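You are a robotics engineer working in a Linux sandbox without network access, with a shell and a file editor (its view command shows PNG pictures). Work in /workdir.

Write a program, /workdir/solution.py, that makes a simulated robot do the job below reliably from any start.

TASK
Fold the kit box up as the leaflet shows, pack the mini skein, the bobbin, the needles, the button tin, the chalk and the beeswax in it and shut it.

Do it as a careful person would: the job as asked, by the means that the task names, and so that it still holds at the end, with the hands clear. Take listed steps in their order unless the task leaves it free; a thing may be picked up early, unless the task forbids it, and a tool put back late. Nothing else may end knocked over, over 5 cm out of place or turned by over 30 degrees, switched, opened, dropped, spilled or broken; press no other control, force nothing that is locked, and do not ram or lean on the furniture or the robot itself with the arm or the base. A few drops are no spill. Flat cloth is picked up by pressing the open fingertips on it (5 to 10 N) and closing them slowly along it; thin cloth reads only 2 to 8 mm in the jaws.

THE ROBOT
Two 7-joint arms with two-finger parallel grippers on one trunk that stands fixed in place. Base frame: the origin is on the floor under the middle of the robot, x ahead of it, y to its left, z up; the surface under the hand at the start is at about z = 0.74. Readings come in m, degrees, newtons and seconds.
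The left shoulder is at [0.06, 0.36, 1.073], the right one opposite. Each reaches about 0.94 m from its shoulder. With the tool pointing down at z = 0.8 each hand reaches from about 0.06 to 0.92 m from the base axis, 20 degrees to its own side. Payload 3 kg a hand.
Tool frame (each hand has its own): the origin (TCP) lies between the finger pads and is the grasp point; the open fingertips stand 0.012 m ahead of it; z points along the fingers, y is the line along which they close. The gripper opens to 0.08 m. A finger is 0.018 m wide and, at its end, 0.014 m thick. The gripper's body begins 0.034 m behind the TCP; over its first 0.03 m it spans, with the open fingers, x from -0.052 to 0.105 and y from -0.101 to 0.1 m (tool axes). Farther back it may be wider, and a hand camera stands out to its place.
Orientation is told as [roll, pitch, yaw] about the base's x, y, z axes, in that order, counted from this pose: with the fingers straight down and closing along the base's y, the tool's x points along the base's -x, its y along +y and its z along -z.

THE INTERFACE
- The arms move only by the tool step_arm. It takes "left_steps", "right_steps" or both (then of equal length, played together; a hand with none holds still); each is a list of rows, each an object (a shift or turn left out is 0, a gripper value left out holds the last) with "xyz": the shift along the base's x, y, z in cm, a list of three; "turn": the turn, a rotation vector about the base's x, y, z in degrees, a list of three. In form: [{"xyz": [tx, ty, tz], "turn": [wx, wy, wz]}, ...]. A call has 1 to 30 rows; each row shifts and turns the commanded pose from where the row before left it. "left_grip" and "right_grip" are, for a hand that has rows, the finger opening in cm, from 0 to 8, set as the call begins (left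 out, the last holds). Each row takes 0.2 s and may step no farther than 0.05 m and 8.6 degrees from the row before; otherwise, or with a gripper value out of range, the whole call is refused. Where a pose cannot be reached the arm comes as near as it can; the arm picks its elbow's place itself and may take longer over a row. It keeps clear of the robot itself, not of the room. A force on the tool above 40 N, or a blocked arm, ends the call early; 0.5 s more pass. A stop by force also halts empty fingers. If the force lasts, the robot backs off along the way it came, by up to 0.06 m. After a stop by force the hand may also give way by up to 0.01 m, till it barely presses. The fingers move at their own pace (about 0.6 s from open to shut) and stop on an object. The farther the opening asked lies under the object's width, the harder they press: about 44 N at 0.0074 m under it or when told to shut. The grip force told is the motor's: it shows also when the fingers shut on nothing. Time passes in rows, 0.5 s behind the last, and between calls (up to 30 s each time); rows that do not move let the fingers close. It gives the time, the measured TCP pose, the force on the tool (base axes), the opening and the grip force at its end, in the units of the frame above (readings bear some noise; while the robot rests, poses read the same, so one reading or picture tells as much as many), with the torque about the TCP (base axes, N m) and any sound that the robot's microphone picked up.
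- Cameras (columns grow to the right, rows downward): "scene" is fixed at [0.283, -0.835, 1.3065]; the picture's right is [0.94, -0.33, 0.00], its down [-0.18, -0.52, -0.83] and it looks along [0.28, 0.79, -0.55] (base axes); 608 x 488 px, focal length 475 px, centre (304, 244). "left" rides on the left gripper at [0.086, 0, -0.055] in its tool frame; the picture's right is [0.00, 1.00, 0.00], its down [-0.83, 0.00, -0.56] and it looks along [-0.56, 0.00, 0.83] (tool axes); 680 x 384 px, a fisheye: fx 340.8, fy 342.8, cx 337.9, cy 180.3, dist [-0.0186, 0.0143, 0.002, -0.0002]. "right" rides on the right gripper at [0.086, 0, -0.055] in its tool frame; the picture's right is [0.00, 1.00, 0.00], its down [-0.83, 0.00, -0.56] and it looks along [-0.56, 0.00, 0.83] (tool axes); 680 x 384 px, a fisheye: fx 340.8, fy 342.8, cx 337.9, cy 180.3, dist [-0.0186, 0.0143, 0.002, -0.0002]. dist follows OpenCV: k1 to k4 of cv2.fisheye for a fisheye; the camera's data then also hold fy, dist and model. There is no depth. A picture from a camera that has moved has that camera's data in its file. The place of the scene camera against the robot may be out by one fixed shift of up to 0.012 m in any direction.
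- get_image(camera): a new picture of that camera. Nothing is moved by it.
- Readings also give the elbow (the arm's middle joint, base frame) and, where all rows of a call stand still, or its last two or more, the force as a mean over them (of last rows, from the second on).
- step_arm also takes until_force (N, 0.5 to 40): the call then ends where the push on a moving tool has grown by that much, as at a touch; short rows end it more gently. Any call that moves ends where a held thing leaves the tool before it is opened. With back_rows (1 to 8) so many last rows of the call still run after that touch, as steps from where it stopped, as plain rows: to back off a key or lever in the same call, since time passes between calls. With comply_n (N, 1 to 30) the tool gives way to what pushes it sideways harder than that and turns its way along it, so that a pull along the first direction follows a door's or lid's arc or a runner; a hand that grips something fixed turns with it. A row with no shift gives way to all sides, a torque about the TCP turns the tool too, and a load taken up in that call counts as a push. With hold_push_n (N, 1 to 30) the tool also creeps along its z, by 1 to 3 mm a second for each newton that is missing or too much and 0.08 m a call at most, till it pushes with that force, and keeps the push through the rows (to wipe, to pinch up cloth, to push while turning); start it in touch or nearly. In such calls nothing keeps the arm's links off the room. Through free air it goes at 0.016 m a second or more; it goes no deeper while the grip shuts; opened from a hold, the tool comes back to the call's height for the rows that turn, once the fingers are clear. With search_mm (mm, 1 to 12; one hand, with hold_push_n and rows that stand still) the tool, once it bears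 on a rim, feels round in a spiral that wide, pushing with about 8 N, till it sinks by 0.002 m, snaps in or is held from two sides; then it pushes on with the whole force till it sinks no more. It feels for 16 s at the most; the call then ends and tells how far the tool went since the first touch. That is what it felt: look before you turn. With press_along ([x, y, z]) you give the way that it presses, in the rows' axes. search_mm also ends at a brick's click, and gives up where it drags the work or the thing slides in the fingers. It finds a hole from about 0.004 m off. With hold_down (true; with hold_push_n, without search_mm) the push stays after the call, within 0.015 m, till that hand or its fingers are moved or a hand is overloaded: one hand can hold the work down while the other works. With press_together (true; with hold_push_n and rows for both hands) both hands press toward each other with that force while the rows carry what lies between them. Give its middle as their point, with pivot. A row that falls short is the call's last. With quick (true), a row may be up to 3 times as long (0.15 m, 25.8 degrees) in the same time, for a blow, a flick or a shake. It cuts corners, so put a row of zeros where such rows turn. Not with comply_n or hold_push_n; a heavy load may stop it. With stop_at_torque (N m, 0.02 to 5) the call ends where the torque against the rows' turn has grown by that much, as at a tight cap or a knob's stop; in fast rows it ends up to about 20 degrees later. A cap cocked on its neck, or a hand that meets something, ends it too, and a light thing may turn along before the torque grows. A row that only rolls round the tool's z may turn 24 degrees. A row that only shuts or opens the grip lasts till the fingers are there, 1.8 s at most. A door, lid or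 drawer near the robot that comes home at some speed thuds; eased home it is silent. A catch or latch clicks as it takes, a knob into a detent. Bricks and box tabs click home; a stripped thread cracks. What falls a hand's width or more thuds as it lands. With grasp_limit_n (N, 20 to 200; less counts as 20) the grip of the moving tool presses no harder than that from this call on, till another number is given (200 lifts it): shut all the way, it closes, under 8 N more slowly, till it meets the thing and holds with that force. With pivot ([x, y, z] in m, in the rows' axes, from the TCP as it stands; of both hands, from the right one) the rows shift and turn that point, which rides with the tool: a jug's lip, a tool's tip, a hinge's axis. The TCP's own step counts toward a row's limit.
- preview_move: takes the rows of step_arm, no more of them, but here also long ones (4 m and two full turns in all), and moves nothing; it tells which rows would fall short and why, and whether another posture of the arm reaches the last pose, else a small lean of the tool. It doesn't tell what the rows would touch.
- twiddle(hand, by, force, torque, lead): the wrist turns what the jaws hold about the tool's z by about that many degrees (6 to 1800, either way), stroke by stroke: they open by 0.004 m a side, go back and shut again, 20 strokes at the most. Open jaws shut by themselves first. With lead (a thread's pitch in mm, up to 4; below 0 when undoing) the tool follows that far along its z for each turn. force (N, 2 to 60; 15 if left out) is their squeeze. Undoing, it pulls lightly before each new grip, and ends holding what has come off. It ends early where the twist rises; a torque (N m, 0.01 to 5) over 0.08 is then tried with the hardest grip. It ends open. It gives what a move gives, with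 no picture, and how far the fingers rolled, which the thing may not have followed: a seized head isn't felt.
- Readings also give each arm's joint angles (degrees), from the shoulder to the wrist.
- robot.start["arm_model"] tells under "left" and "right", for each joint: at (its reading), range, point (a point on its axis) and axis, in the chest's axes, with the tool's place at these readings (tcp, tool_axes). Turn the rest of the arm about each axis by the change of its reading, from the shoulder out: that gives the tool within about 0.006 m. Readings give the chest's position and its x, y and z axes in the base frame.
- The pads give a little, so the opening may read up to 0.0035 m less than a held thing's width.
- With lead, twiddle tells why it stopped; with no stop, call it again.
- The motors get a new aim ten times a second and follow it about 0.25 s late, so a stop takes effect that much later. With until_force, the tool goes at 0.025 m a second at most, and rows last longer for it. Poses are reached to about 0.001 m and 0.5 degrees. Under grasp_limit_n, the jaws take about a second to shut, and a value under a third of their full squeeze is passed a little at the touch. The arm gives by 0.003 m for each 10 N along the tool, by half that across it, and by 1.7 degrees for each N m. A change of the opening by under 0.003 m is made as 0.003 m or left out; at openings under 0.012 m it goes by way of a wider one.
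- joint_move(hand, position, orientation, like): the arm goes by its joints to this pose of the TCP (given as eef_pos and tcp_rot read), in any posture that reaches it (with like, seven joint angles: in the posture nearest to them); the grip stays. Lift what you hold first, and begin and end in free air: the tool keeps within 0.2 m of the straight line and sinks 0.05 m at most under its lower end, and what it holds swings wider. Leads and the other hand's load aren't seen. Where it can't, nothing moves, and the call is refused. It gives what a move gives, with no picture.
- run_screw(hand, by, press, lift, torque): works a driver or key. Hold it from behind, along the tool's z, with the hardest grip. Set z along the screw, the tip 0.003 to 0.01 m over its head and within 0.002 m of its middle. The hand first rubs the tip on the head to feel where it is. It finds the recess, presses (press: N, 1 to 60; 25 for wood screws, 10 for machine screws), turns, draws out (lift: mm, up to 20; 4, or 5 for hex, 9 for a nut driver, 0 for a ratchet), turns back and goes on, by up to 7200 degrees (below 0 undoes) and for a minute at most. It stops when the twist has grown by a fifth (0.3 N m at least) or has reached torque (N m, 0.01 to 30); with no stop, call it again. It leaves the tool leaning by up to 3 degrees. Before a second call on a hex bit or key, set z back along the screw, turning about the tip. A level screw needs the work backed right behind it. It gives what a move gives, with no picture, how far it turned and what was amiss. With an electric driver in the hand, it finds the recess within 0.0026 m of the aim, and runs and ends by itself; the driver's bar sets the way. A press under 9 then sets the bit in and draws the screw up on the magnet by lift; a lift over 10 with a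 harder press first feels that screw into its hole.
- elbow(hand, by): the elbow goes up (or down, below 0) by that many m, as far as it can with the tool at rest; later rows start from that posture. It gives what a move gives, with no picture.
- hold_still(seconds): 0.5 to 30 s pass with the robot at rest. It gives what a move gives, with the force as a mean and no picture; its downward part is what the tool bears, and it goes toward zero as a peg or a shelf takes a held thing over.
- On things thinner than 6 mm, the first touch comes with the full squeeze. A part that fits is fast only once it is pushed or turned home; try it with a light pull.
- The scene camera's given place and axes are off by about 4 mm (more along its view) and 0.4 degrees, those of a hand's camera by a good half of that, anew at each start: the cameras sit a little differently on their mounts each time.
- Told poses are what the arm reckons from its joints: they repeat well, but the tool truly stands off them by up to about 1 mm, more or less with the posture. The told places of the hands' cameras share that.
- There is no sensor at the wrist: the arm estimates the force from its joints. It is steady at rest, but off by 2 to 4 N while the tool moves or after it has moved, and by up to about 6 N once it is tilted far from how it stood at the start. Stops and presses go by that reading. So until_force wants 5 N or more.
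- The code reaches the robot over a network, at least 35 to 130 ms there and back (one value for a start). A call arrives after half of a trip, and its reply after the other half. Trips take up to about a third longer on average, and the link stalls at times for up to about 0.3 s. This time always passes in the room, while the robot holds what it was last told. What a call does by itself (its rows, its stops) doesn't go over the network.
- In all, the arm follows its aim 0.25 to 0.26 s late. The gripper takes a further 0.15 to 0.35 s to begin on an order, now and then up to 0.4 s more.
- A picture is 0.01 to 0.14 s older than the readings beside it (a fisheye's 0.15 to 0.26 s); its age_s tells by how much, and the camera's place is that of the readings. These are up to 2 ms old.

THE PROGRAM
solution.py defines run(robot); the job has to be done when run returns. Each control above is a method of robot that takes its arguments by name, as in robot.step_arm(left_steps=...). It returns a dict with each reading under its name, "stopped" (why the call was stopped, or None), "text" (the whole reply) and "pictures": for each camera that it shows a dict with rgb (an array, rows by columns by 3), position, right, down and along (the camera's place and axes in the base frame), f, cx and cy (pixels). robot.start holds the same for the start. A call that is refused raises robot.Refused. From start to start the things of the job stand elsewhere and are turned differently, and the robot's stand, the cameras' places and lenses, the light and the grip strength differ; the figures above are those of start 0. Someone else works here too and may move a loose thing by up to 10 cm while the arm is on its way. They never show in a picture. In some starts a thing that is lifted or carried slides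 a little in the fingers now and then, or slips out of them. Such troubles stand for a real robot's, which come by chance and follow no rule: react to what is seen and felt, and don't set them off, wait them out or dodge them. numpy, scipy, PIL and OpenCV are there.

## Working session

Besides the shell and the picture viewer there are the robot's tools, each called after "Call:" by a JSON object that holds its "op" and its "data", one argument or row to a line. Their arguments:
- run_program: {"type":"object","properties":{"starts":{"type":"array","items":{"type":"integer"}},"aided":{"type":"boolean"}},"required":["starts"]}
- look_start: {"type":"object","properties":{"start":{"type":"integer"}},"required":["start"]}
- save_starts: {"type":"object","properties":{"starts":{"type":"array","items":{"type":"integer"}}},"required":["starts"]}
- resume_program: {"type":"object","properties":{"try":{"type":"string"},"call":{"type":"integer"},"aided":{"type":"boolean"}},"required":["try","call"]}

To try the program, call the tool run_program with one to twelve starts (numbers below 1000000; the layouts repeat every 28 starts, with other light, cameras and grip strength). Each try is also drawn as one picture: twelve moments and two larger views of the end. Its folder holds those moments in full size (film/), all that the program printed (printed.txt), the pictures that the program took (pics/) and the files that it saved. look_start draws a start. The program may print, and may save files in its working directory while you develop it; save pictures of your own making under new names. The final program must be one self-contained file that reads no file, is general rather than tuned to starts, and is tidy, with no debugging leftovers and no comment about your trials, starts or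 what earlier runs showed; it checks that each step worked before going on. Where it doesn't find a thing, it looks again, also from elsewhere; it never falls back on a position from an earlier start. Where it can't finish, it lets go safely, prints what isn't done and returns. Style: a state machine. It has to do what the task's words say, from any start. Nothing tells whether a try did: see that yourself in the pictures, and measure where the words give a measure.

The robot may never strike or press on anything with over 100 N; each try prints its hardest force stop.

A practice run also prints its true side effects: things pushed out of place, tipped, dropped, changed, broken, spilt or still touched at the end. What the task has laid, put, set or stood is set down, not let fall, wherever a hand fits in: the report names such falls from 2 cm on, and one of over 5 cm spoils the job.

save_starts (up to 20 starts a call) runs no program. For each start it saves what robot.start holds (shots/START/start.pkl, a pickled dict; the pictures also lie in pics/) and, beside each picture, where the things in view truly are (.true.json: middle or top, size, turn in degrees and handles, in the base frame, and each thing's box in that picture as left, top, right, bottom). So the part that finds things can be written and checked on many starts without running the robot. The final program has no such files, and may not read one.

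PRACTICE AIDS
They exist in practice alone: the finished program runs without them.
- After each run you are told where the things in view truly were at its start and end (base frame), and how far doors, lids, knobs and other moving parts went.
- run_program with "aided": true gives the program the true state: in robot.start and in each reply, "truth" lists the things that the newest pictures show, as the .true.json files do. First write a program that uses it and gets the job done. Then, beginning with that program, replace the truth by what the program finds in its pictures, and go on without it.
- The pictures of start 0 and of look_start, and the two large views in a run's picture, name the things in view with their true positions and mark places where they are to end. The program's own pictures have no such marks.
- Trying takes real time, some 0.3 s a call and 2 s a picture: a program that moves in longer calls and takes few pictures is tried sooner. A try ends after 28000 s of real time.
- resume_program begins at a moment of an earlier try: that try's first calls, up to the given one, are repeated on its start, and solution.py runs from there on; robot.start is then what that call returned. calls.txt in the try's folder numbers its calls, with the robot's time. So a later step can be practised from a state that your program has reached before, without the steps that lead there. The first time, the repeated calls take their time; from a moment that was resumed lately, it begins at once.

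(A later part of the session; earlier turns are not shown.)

View /tmp/m.png

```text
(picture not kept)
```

```bash
cd /workdir && grep -vE '==|things|travel|go_home' runs/085_start31/log.txt | cut -c1-150 | sed -n 1,150p
```

```text
1s #1 fly L 347,380,330 F-2,0,0 s-9 | 449,-16 y10 
6s #4 overlook L 320,300,330 F-1,-1,1 s-1 EL0.41 R 320,-150,330 F1,-1,0 s-0 | 449,-16 y10 
   table 0.23400000000000012 0.5800000000000012 14819 {'left': array([1.2, 1.8, 2.5, 1. , 0.2, 6.2]), 'right': array([ 1.1, -0.3,  0.9, -2.4, -2. , -0
19s #15 drag_blank L 0,60,6 F0,-0,-0 s2 R 0,-240,6 F1,-1,0 s-1 | 0,2 y-0 
21s #16 drag_blank L -0,60,4 F-1,1,5 s2 R -0,-240,3 F-1,-2,5 s-1 | 1,2 y-0 
23s #17 drag_blank L 27,-36,4 F-1,2,7 s4 R -32,-330,3 F1,3,7 s-1 | 20,-91 y-7 
25s #18 drag_blank L -0,61,101 F-1,-1,0 s4 R -0,-240,101 F1,1,2 s-0 | 3,6 y4 
34s #24 drag_blank L -1,60,7 F-1,-0,2 s0 R -0,-240,6 F1,0,1 s-1 | 1,2 y1 
36s #25 drag_blank L -0,60,4 F-3,1,8 s0 R 0,-240,3 F-1,1,6 s-1 | 1,2 y1 
37s #26 drag_blank L -3,66,4 F-1,-2,8 s0 R -17,-234,3 F3,-0,6 s-1 | -3,7 y-1 
38s #27 drag_blank L 0,61,101 F0,-2,-1 s1 R 0,-240,101 F3,-1,-0 s-1 | 4,0 y1 
51s #37 close_in L -140,201,160 F1,-1,-1 s-3 R 140,-200,160 F0,-1,-0 s-23 | 1,2 y-0 
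53s #38 close_in L -121,1,7 F-1,-0,1 s5 R 170,0,8 F-1,0,-0 s-30 | 1,2 y-0 
55s #39 close_in L -122,0,5 F-1,1,5 s5 R 170,0,4 F-0,-1,0 s-30 | 1,2 y-0 
57s #40 close_in L -116,-0,4 F-9,3,8 s6 R 163,-0,4 F4,-1,0 s-30 | -1,1 y-0 
59s #41 squeeze L -116,-1,4 F-26,3,9 s6 R 161,-1,4 F22,-0,2 s-29 | -1,1 y-0 
64s #42 lift_edge L -93,-3,40 F-16,0,14 s16 | -1,0 y-0 RS=57
68s #43 lift_edge L -168,-0,6 F-1,-1,-0 s-4 R 162,0,4 F-1,1,3 s-30 | -2,1 y-0 RS=25
70s #44 run L -119,-1,36 F-6,-1,3 s-4 R 163,-0,4 F7,-1,4 s-30 | 0,0 y-0 RS=84
73s #45 run L -79,-2,29 F-15,2,16 s-4 | 1,0 y-0 RBE=-8 RS=142 RFE=-8
76s #46 run L -77,-2,26 F-12,2,14 s-4 | 1,0 y-0 RBE=-26 RS=147 RFE=-25
79s #47 run L -76,-2,25 F-10,-0,12 s-4 | 1,0 y-0 RBE=-30 RS=148 RFE=-29
82s #48 run L -76,-2,25 F-9,-0,11 s-4 | 1,0 y-0 RBE=-32 RS=149 RFE=-32
85s #49 run L -76,-2,25 F-7,-0,9 s-4 | 1,0 y-0 RBE=-33
88s #50 run L -76,-2,25 F-7,-0,9 s-4 | 1,0 y-0 
90s #51 run L -134,-0,41 F0,-1,1 s-4 R 163,-0,4 F3,-0,2 s-30 | -1,1 y-0 RBE=-16 RS=89 RFE=-16
92s #52 run L -134,0,110 F-1,-0,0 s-3 R 175,0,114 F0,-0,2 s-30 | -1,1 y-0 
94s #53 run L -139,200,160 F-1,-1,0 s3 R 139,-200,160 F1,-1,-1 s-23 | -1,1 y-0 LW=1
105s #60 close_in L -139,200,160 F0,-1,1 s-1 R 140,-200,160 F1,1,0 s-23 | -0,2 y-0 
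108s #61 close_in R 121,0,7 F0,-1,-0 s-39 L -119,-0,5 F-0,-1,0 s1 | -0,2 y-0 
110s #62 close_in R 121,-0,4 F1,-1,-0 s-39 L -119,-0,3 F-0,-2,1 s1 | -0,2 y-0 
111s #63 close_in R 115,-0,4 F6,-1,1 s-38 L -113,-0,2 F-6,-1,1 s1 | -0,1 y-0 RS=91
114s #64 squeeze R 114,-3,3 F27,-1,0 s-37 L -113,-3,2 F-27,0,9 s2 | -0,-1 y-0 LS=1 RS=94
118s #65 lift_edge R 92,-0,40 F13,-3,13 s-26 | 4,0 y-0 LS=61 RS=97
122s #66 lift_edge R 167,1,6 F-1,-1,1 s-21 L -110,-1,2 F0,-1,5 s1 | 5,1 y-0 LS=28 RS=90
125s #67 run R 119,-0,36 F6,-2,-0 s-20 L -110,-2,2 F-4,-1,5 s1 | 3,0 y-0 LS=87 RS=92
128s #68 run R 80,1,30 F11,-2,11 s-18 | 2,0 y-0 LS=141 LFE=-7 LBE=-7 RS=93
131s #69 run R 77,1,27 F9,-1,11 s-18 | 2,1 y-0 LS=146 LFE=-21 LBE=-21
134s #70 run R 77,1,26 F7,-3,12 s-18 | 2,1 y-0 LS=148 LFE=-28 LBE=-28
137s #71 run R 76,1,25 F7,-3,12 s-18 | 2,1 y-0 LS=149 LFE=-31 LBE=-32
140s #72 run R 76,1,25 F6,-2,11 s-18 | 2,1 y-0 LFE=-33 LBE=-34
143s #73 run R 76,1,25 F7,-1,9 s-18 | 2,1 y-0 LFE=-34
146s #74 run R 134,1,41 F0,-1,0 s-20 L -112,-1,2 F-3,0,6 s1 | 2,1 y-0 LS=89 LFE=-16 LBE=-17 RS=91
147s #75 run R 133,1,110 F-0,0,-0 s-19 L -124,0,111 F1,-1,0 s2 | 3,1 y-0 RS=89
149s #76 run L -140,200,160 F-1,-2,-1 s-1 R 139,-200,160 F1,-2,0 s-17 | 3,1 y-0 
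160s #86 fold_ear L 143,138,110 F-1,-1,1 s0 | 1,2 y-0 
163s #88 take_wall R 104,-70,63 F-0,0,-0 w39.8 s-16 | 1,2 y-0 
164s #89 take_wall R 104,-70,25 F1,-0,0 w39.8 s-17 | 1,2 y-0 
166s #90 take_wall R 101,-70,25 F1,-0,0 w2.8 s-17 | -1,2 y-0 LS=90
167s #91 fold_ear L 143,137,24 F-1,-1,0 s1 | -1,2 y-0 
171s #92 fold_ear L 69,80,24 F-2,-0,1 s1 | 0,2 y-0 LFE=164
174s #93 fold_ear L 69,80,24 F-2,-1,1 s1 R 102,-70,25 F1,-0,0 w2.8 s-17 | 0,2 y-0 LFE=163
177s #94 fold_ear L 70,130,109 F-2,-1,-1 s1 | -1,2 y-0 LFE=94
178s #95 slide_tray L 92,161,110 F-2,-1,0 s0 R 120,-40,25 F1,-2,0 w2.8 s-17 | 19,35 y-1 
180s #96 leave_wall R 101,-70,25 F0,-2,0 w39.8 s-17 | -1,2 y0 LS=89
181s #97 leave_wall R 101,-70,109 F1,-2,1 w39.8 s-15 | -1,2 y0 
184s #99 fold_ear L -143,138,110 F-1,-1,-1 s0 | -1,2 y0 
187s #101 take_wall R -104,-70,63 F1,-2,1 w39.8 s-1 | -1,2 y0 
188s #102 take_wall R -104,-70,25 F1,-2,-1 w39.8 s-3 | -1,2 y0 
190s #103 take_wall R -101,-70,25 F1,-2,-1 w2.8 s-3 | 0,2 y0 RS=90
191s #104 fold_ear L -143,138,24 F-2,-2,-0 s3 | 0,2 y0 
195s #105 fold_ear L -69,80,24 F-1,-0,1 s4 | 0,2 y0 RFE=158
198s #106 fold_ear L -69,80,24 F-1,-1,1 s4 R -102,-70,25 F1,-1,-0 w2.8 s-3 | -1,2 y0 RFE=157
202s #107 fold_ear L -71,130,110 F-1,-1,-0 s2 | 0,2 y0 RFE=90
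204s #108 leave_wall R -101,-70,25 F2,-1,-0 w39.8 s-3 | 0,2 y0 RS=89
205s #109 leave_wall R -102,-70,110 F-0,-2,-0 w39.8 s0 | 0,2 y0 
216s #119 take_wall R 104,-70,62 F-0,-2,1 w39.8 s-16 | 1,2 y0 
217s #120 take_wall R 105,-70,26 F0,-2,1 w39.8 s-17 | 1,2 y0 
218s #121 take_wall R 102,-70,25 F1,-1,0 w2.8 s-17 | -0,2 y0 LS=90
220s #122 slide_tray R 102,-100,25 F-0,-1,-1 w2.8 s-17 | -0,-28 y0 
223s #124 fold_front L 55,256,116 F-1,-1,0 w39.8 s0 | -1,2 y0 
225s #125 raise_fron R 92,-70,71 F1,-1,-1 w2.8 s-12 | -3,2 y0 t11 
227s #126 raise_fron L 56,192,34 F-0,5,-1 w40.6 s6 | -3,-1 y0 t11 
229s #127 raise_fron L 55,186,34 F-1,2,-1 w40.3 s6 R 101,-70,26 F1,-3,1 w2.8 s-17 | -2,1 y1 t1 FW=12 WT=7 IW=6
232s #128 raise_fron L 55,89,102 F-0,1,1 w40.0 s-1 | -2,0 y1 t1 FW=86 BW=1 WT=5 IW=4
235s #129 raise_fron L 55,89,102 F-0,1,1 w40.0 s-1 R 101,-71,25 F1,-3,-0 w2.8 s-17 | -2,0 y1 t1 FW=85
238s #130 raise_fron L 55,257,117 F0,-2,0 w39.8 s-0 | -1,2 y0 t1 FW=43 BW=0 WT=1 IW=1
243s #131 roll_front L 55,139,74 F-1,1,-2 w39.5 s3 | -1,1 y0 t1 FW=87 WT=3 IW=3
251s #133 roll_front L 56,100,51 F-1,3,10 w39.5 s-2 | 0,-1 y0 LFE=102 FW=91 WT=83 IW=9 RFE=102
257s #134 roll_front L 55,102,20 F1,-5,4 w40.6 s-11 | -1,2 y0 LFE=92 FW=90 WT=97 IW=55 RFE=91
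259s #135 roll_front L 55,100,19 F-2,-4,10 w20.2 s-10 | -1,3 y0 LFE=90 FW=89 WT=90 IW=73 RFE=90
262s #136 latch_fron L 56,100,19 F-1,-5,9 w19.3 s-10 | -1,3 y0 WT=87 IW=77
265s #137 latch_fron L 56,100,19 F-1,-5,9 w18.8 s-10 | -1,3 y0 WT=86 IW=79
267s #138 latch_fron L 56,100,19 F-1,-5,10 w18.2 s-10 | 0,3 y0 WT=84 IW=82
270s #139 latch_fron L 56,100,19 F-1,-3,9 w17.6 s-10 | 0,3 y0 WT=82 IW=85
271s #140 latch_fron L 56,100,19 F-1,-2,12 w17.9 s-10 | 0,3 y0 WT=81 IW=86
273s #141 latch_fron L 57,100,16 F-10,3,35 w16.5 s-10 | 0,3 y0 FW=90 WT=75 IW=94
276s #142 latch_fron L 57,100,16 F-8,1,32 w15.1 s-10 | 0,2 y0 WT=73 IW=98
278s #143 latch_fron L 57,101,16 F-0,-2,8 w13.7 s-10 | 0,2 y0 WT=72 IW=101
280s #144 latch_fron L 55,104,15 F-1,-3,3 w9.2 s-10 | -1,1 y0 WT=74 IW=106
282s #145 latch_fron L 55,103,13 F-1,-2,1 w14.3 s-10 | -1,1 y0 WT=76 IW=103
284s #146 latch_fron L 56,103,11 F-10,4,26 w9.2 s-10 [heard: click, click] | 0,1 y0 WT=80 IW=100
286s #147 latch_fron L 55,103,12 F-1,-1,-0 w9.2 s-11 | -1,2 y0 WT=81
287s #148 leave_wall R 101,-70,26 F0,-3,-1 w39.8 s-17 | -1,1 y0 
288s #149 leave_wall R 101,-70,110 F1,-3,-1 w39.8 s-15 | -1,1 y0 
290s #150 slide_tray L 34,233,12 F-1,-2,0 w9.2 s-8 | -22,131 y0 
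293s #151 leave_fron L 55,104,122 F-1,-1,-0 w24.4 s-6 | -0,2 y0 WT=80 IW=99
305s #161 fold_ear R 143,-138,110 F1,-1,-1 s-1 | 1,3 y-0 
308s #163 take_wall L 105,70,62 F-1,-1,-0 w40.0 s1 | 1,3 y-0 
308s #164 take_wall L 105,70,25 F-2,-0,1 w40.0 s2 | 1,3 y-0 
310s #165 take_wall L 101,70,25 F-1,-0,0 w2.8 s2 | 1,2 y1 
311s #166 fold_ear R 143,-138,24 F2,-1,0 s-2 | 1,2 y1 
315s #167 fold_ear R 68,-80,24 F1,-2,1 s-1 | 2,2 y1 LBE=154
319s #168 fold_ear L 101,70,25 F-0,0,-1 w2.8 s2 R 68,-80,24 F1,-2,1 s-1 | 2,2 y1 
322s #169 fold_ear R 71,-130,110 F1,-3,-0 s-1 | 2,2 y1 LBE=88
324s #170 leave_wall L 101,70,25 F-1,0,-1 w39.8 s2 | 2,2 y1 
325s #171 leave_wall L 102,70,110 F0,0,-1 w39.8 s1 | 2,2 y1 
334s #178 fold_ear R -143,-138,110 F2,-2,-1 s0 | 1,3 y0 
336s #180 take_wall L -105,70,62 F-2,-1,0 w39.8 s1 | 1,3 y0 
337s #181 take_wall L -104,70,25 F-2,-1,1 w39.8 s5 | 1,3 y0 
339s #182 take_wall L -101,70,26 F-1,-1,1 w2.8 s5 | 2,4 y0 
340s #183 fold_ear R -143,-137,24 F-0,-0,1 s-3 | 2,4 y0 RS=90
345s #184 fold_ear R -69,-79,24 F1,-2,1 s-5 | 2,4 y0 RBE=163
348s #185 fold_ear L -102,70,25 F-2,-0,2 w2.8 s5 R -69,-79,24 F1,-2,1 s-5 | 2,4 y0 
352s #186 fold_ear R -71,-130,110 F1,-1,0 s-2 | 2,4 y0 RBE=94
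353s #187 leave_wall L -102,70,25 F-1,-0,2 w39.8 s5 | 2,4 y0 
354s #188 leave_wall L -102,70,110 F-0,-1,-0 w39.8 s0 | 2,4 y0 
362s #195 take_wall L 105,70,63 F-1,0,-0 w39.8 s1 | 1,3 y-0 
363s #196 take_wall L 105,70,25 F-2,0,-0 w39.8 s2 | 1,3 y-0 
365s #197 take_wall L 102,70,25 F-0,1,-0 w2.8 s2 | 2,2 y-0 
368s #199 raise_lid L 92,71,71 F-1,-1,-1 w2.8 s2 R 51,-412,133 F2,-1,0 w40.0 s0 | -1,3 y1 t11 
371s #200 raise_lid R 50,-381,33 F2,-1,0 w40.0 s-2 | -1,3 y1 t11 
372s #201 raise_lid R 50,-380,33 F1,-2,-0 w40.3 s-2 L 101,70,25 F-1,1,0 w2.8 s2 | 2,3 y-0 LID=4
380s #203 raise_lid R 50,-98,286 F2,-2,-1 w40.0 s-1 | 2,2 y-0 FL=2 LID=15
382s #204 raise_lid R 50,-106,283 F2,-2,0 w2.8 s-1 | 2,3 y-0 FL=-2 LID=13
391s #206 raise_lid R 50,-359,28 F-1,-2,6 w2.8 s0 | 1,3 y-0 FL=93 LID=0
393s #207 raise_lid R 50,-361,137 F1,-1,-0 s-1 | 2,3 y-0 FL=47
395s #208 leave_wall L 101,70,25 F-1,-1,-0 w39.8 s2 | 1,3 y-0 
396s #209 leave_wall L 101,70,110 F-1,-0,0 w39.8 s1 | 1,3 y-0 
410s #222 close_in L -141,-60,160 F-1,-0,0 s1 R 140,-459,160 F0,-1,-0 s-42 | -0,4 y-0 BW=2
413s #223 close_in L -109,-259,7 F-2,-1,2 s13 R 159,-260,9 F1,-2,0 s-43 | -0,4 y-0 t1 
415s #224 close_in L -109,-259,5 F-2,1,5 s13 R 158,-260,4 F0,-2,0 s-43 | -0,4 y-0 t1 
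416s #225 close_in L -104,-260,4 F-8,2,6 s14 R 150,-260,5 F3,-2,-1 s-42 | -0,4 y-0 t1 BW=1 RW=0
419s #226 squeeze L -104,-261,4 F-26,7,9 s14 R 148,-261,4 F23,-3,2 s-42 | 1,3 y-0 t1 RW=1 LW=0
423s #227 lift_edge L -84,-263,34 F-15,1,13 s25 | -1,3 y-0 BW=0 RW=60
428s #228 lift_edge L -155,-260,6 F-1,-2,1 s2 R 150,-259,4 F-0,-3,0 s-43 | -0,5 y-0 RW=28
430s #229 run L -114,-262,29 F-6,-2,5 s2 R 150,-260,3 F7,-2,3 s-42 | 1,4 y-0 RW=84
433s #230 run L -76,-261,13 F-5,-1,5 s2 | 1,5 y-0 RW=164
436s #231 run L -76,-261,13 F-5,-1,5 s2 | 1,5 y-0 
439s #232 run L -75,-261,13 F-5,-2,5 s2 | 1,5 y-0 RW=165
441s #233 run L -130,-260,33 F-0,-1,1 s2 R 150,-260,3 F-0,-2,0 s-43 | 1,5 y-0 RW=97
442s #234 run L -130,-260,110 F-0,-0,-1 s2 R 163,-259,114 F1,-1,0 s-43 | 1,5 y-0 
445s #235 run L -141,-60,160 F-1,-2,1 s1 R 140,-460,160 F2,-1,-0 s-42 | 1,5 y-0 
458s #242 close_in L -141,-60,160 F-1,-1,1 s1 R 140,-460,160 F2,-1,-2 s-42 | 0,3 y-0 
461s #243 close_in R 109,-260,7 F1,-0,-1 s-53 L -115,-260,5 F-2,0,1 s5 | 0,3 y-0 
462s #244 close_in R 109,-261,4 F1,-1,-1 s-53 L -115,-259,3 F-1,0,1 s5 | 0,3 y-0 
464s #245 close_in R 102,-261,3 F6,-2,0 s-53 L -109,-260,2 F-5,-1,1 s5 | -1,3 y-0 
466s #246 squeeze R 100,-262,3 F27,-3,0 s-52 L -110,-263,2 F-25,2,8 s6 | -3,1 y-0 RW=100
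471s #247 lift_edge R 83,-260,32 F13,-4,12 s-46 | -1,1 y1 RW=102 LW=60
475s #248 lift_edge R 155,-259,6 F1,-2,0 s-37 L -106,-261,2 F-0,-3,4 s5 | 0,2 y1 RW=97 LW=27
```

```bash
cd /workdir && grep -vE '==|things|travel|go_home' runs/085_start31/log.txt | cut -c1-150 | sed -n '158,182p;218,260p'
```

```text
503s #261 take_front L -1,104,20 F-2,-0,2 w30.5 s2 | 1,3 y-0 
505s #262 take_front L -1,104,20 F-1,-0,1 w9.5 s2 | 1,2 y1 WT=81 IW=100
507s #263 slide_tray L 15,-36,20 F-2,-0,2 w9.5 s2 | 15,-138 y-1 
510s #264 leave_fron L -1,103,131 F-1,-1,-0 w24.4 s2 | 2,1 y1 IW=98
519s #271 fly_over L -73,480,100 F-1,-1,0 s0 | 1,3 y0 
520s #273 fly_over L -72,477,100 F-1,-0,1 s0 | 1,3 y0 
522s #274 pick L -72,478,30 F-1,-0,2 w52.9 s-1 | 1,3 y0 
523s #275 pick L -72,478,6 F-2,-0,1 w52.9 s-0 | 1,3 y0 
526s #276 pick L -72,478,6 F-2,-1,1 w33.3 s-0 | 1,3 y0 
528s #277 carry L 38,196,34 F-2,1,1 w33.3 s1 | 1,3 y0 
531s #279 carry L 38,166,75 F-1,-1,-0 w33.3 s0 | 1,3 y0 
533s #281 put L 38,-58,38 F-2,-1,0 w33.3 s2 | -0,2 y1 
535s #282 set_down L 38,-58,13 F-1,-0,1 w33.3 s2 | -0,2 y1 
537s #283 let_go L 38,-57,100 F-1,-1,0 w45.4 s2 | -0,2 y1 
541s #285 fly_over L 72,340,100 F-0,-1,0 s-0 | -0,2 y1 
542s #287 fly_over L 71,338,100 F0,-0,-0 s-0 | -0,2 y1 
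544s #288 pick L 71,338,30 F-1,-1,0 w52.1 s-0 | -0,2 y1 
545s #289 pick L 71,337,7 F-1,0,2 w52.1 s0 | -0,2 y1 
548s #290 pick L 71,337,6 F-1,0,2 w32.8 s0 | -0,2 y1 
550s #291 carry L -38,196,35 F-1,1,1 w32.8 s2 | -0,2 y1 
552s #293 carry L -38,166,76 F-1,-1,1 w32.8 s1 | -0,2 y1 
554s #295 put L -38,68,36 F-0,-1,0 w32.8 s2 | -0,2 y1 
555s #296 set_down L -39,69,12 F-1,-0,1 w32.8 s2 | -0,2 y1 
558s #297 let_go L -39,69,100 F-2,-1,0 w44.8 s1 | -0,2 y1 
562s #299 fly_over L -1,596,100 F-1,0,0 s-1 EL0.39 | -0,2 y1 
645s #349 carry L 38,167,76 F-1,-1,0 w38.9 s0 | -0,2 y1 
646s #351 put L 38,66,36 F-2,-0,1 w38.9 s1 | -0,2 y1 
648s #352 set_down L 38,66,12 F-1,-1,1 w38.9 s1 | -0,2 y1 
650s #353 let_go L 38,66,100 F-0,-0,0 w51.0 s1 | -0,2 y1 
656s #358 check_cont R 0,-100,200 F2,-1,0 s1 | 1,3 y0 
661s #365 stand_lid R -0,-340,200 F2,-1,2 s-0 | 1,3 y0 
665s #366 bar_front L -0,116,40 F-1,-1,0 s16 R -1,-372,27 F1,-1,-0 s1 | 1,2 y0 
667s #367 stand_lid R 0,-362,29 F1,-1,3 w2.5 s1 | 2,2 y0 FL=89
671s #368 stand_lid R 0,-89,276 F1,-1,1 w2.5 s-3 | 1,2 y-1 FL=43 LID=14
682s #369 stand_lid L -1,117,40 F-1,-0,0 s16 R 0,-89,276 F1,-2,2 w2.5 s-3 | 2,2 y-1 
685s #370 stand_lid R -1,-303,192 F1,-2,2 w2.5 s-0 | 1,2 y0 FL=50 LID=4
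687s #371 stand_lid R -0,-303,257 F3,-1,0 w49.6 s-0 | 1,2 y0 FL=48
690s #372 shut R -1,-340,201 F1,-0,1 s-1 | 1,2 y0 
694s #374 sweep_lid R -1,-335,88 F1,-2,1 s5 | -0,2 y0 FL=49 LID=2
699s #375 sweep_lid R -1,-116,109 F0,-2,2 s0 | -0,2 y0 BW=83 LID=10
705s #376 shut_lid R -0,-62,88 F-0,-2,2 s1 | 1,2 y0 BW=90 LID=56
707s #377 shut_lid L -1,165,81 F-1,0,0 s5 R -0,-54,74 F-0,1,2 s1 | -0,4 y0 LBE=90 FL=48 LID=71
708s #378 shut_lid L -1,135,123 F-2,0,0 s5 | -0,4 y0 
712s #379 shut_lid L -1,96,99 F-2,7,0 s6 | 1,3 y0 LBE=89 BW=86 RBE=89 FL=100 LID=75
715s #380 shut_lid L -1,102,66 F-0,4,-0 s8 R 0,-52,65 F-1,-5,7 s1 | 1,2 y0 BW=87 FL=99 LID=84
717s #381 shut_lid L -1,200,201 F-1,-1,-1 s0 | 1,3 y0 LID=86 LW=95
720s #382 shut_lid R 0,-50,56 F1,-1,4 s0 | 1,3 y0 LBE=90 BW=88 RBE=90 RW=96 LID=94
730s #383 shut_lid L -1,200,200 F-1,-1,-1 s0 R 0,-50,56 F1,-1,4 s0 | 1,3 y0 
731s #384 shut_lid R -0,-51,69 F1,-1,-1 s1 | 1,3 y0 
734s #385 shut_lid R -0,-339,200 F3,-1,-0 s-2 | 1,3 y0 FL=86
*** The box is folded, packed and shut.
*** END  | 0,3 y-0 LS=90 LFE=90 FW=90 LBE=90 BW=88 WT=81 IW=98 RBE=90 RS=90 RW=96 RFE=90 FL=86 LID=94 LW=95
```

```bash
cd /workdir && grep -E 'roll|latch' runs/075_start5/log.txt runs/074_start5/log.txt | cut -c1-170; grep -c . runs/085_start31/calls.txt; sed -n '140,160p' runs/085_start31/calls.txt | cut -c1-150
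```

```text
runs/075_start5/log.txt:205s #1 roll_front L -50,139,74 F0,-1,2 w39.5 s5 | 0,0 y0 t1 RBE=-10 RS=90 IW=2 WT=3 RFE=92 FW=87 RW=1 LBE=-13 LFE=92
runs/075_start5/log.txt:212s #3 roll_front L -49,101,51 F-2,3,12 w39.5 s4 | 1,-4 y-1 IW=10 WT=80 RFE=101 FW=91 LFE=101 LS=88
runs/075_start5/log.txt:219s #4 roll_front L -51,103,19 F-1,-5,5 w40.3 s-3 | 0,1 y0 IW=56 WT=98 RFE=92 FW=90 LFE=92 LS=91
runs/075_start5/log.txt:221s #5 roll_front L -50,101,20 F-4,-4,13 w16.8 s-2 | 0,2 y0 IW=87 WT=80 RFE=90 FW=89 LFE=90 LS=89
runs/075_start5/log.txt:224s #6 latch_fron L -49,103,20 F-2,2,15 w9.0 s-3 | 1,0 y0 RS=89 IW=108 WT=72 FW=90 LS=88
runs/075_start5/log.txt:225s #7 latch_fron L -50,104,13 F0,-3,2 w14.0 s-3 | 0,0 y0 RS=90 IW=102 WT=77 LS=89
runs/075_start5/log.txt:228s #8 latch_fron L -49,103,10 F-6,3,27 w9.2 s-3 [heard: click, click] | 1,-1 y0 IW=99 WT=81
runs/075_start5/log.txt:230s #9 latch_fron L -50,103,11 F-0,-3,2 w9.2 s-3 | 0,0 y0 
388
140 270.9 s step_arm
141 273.4 s step_arm
142 276.4 s step_arm
143 277.7 s step_arm
144 280.5 s step_arm
145 281.7 s step_arm
146 284.2 s step_arm
147 285.6 s step_arm
148 287.1 s step_arm
149 288.3 s step_arm
150 290.3 s step_arm
151 292.6 s step_arm
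152 295.6 s joint_move
153 297.4 s joint_move
154 299.1 s step_arm
155 299.2 s get_image
156 299.3 s get_image
157 300.5 s step_arm
158 300.6 s get_image
159 300.7 s get_image
160 302.8 s joint_move
```

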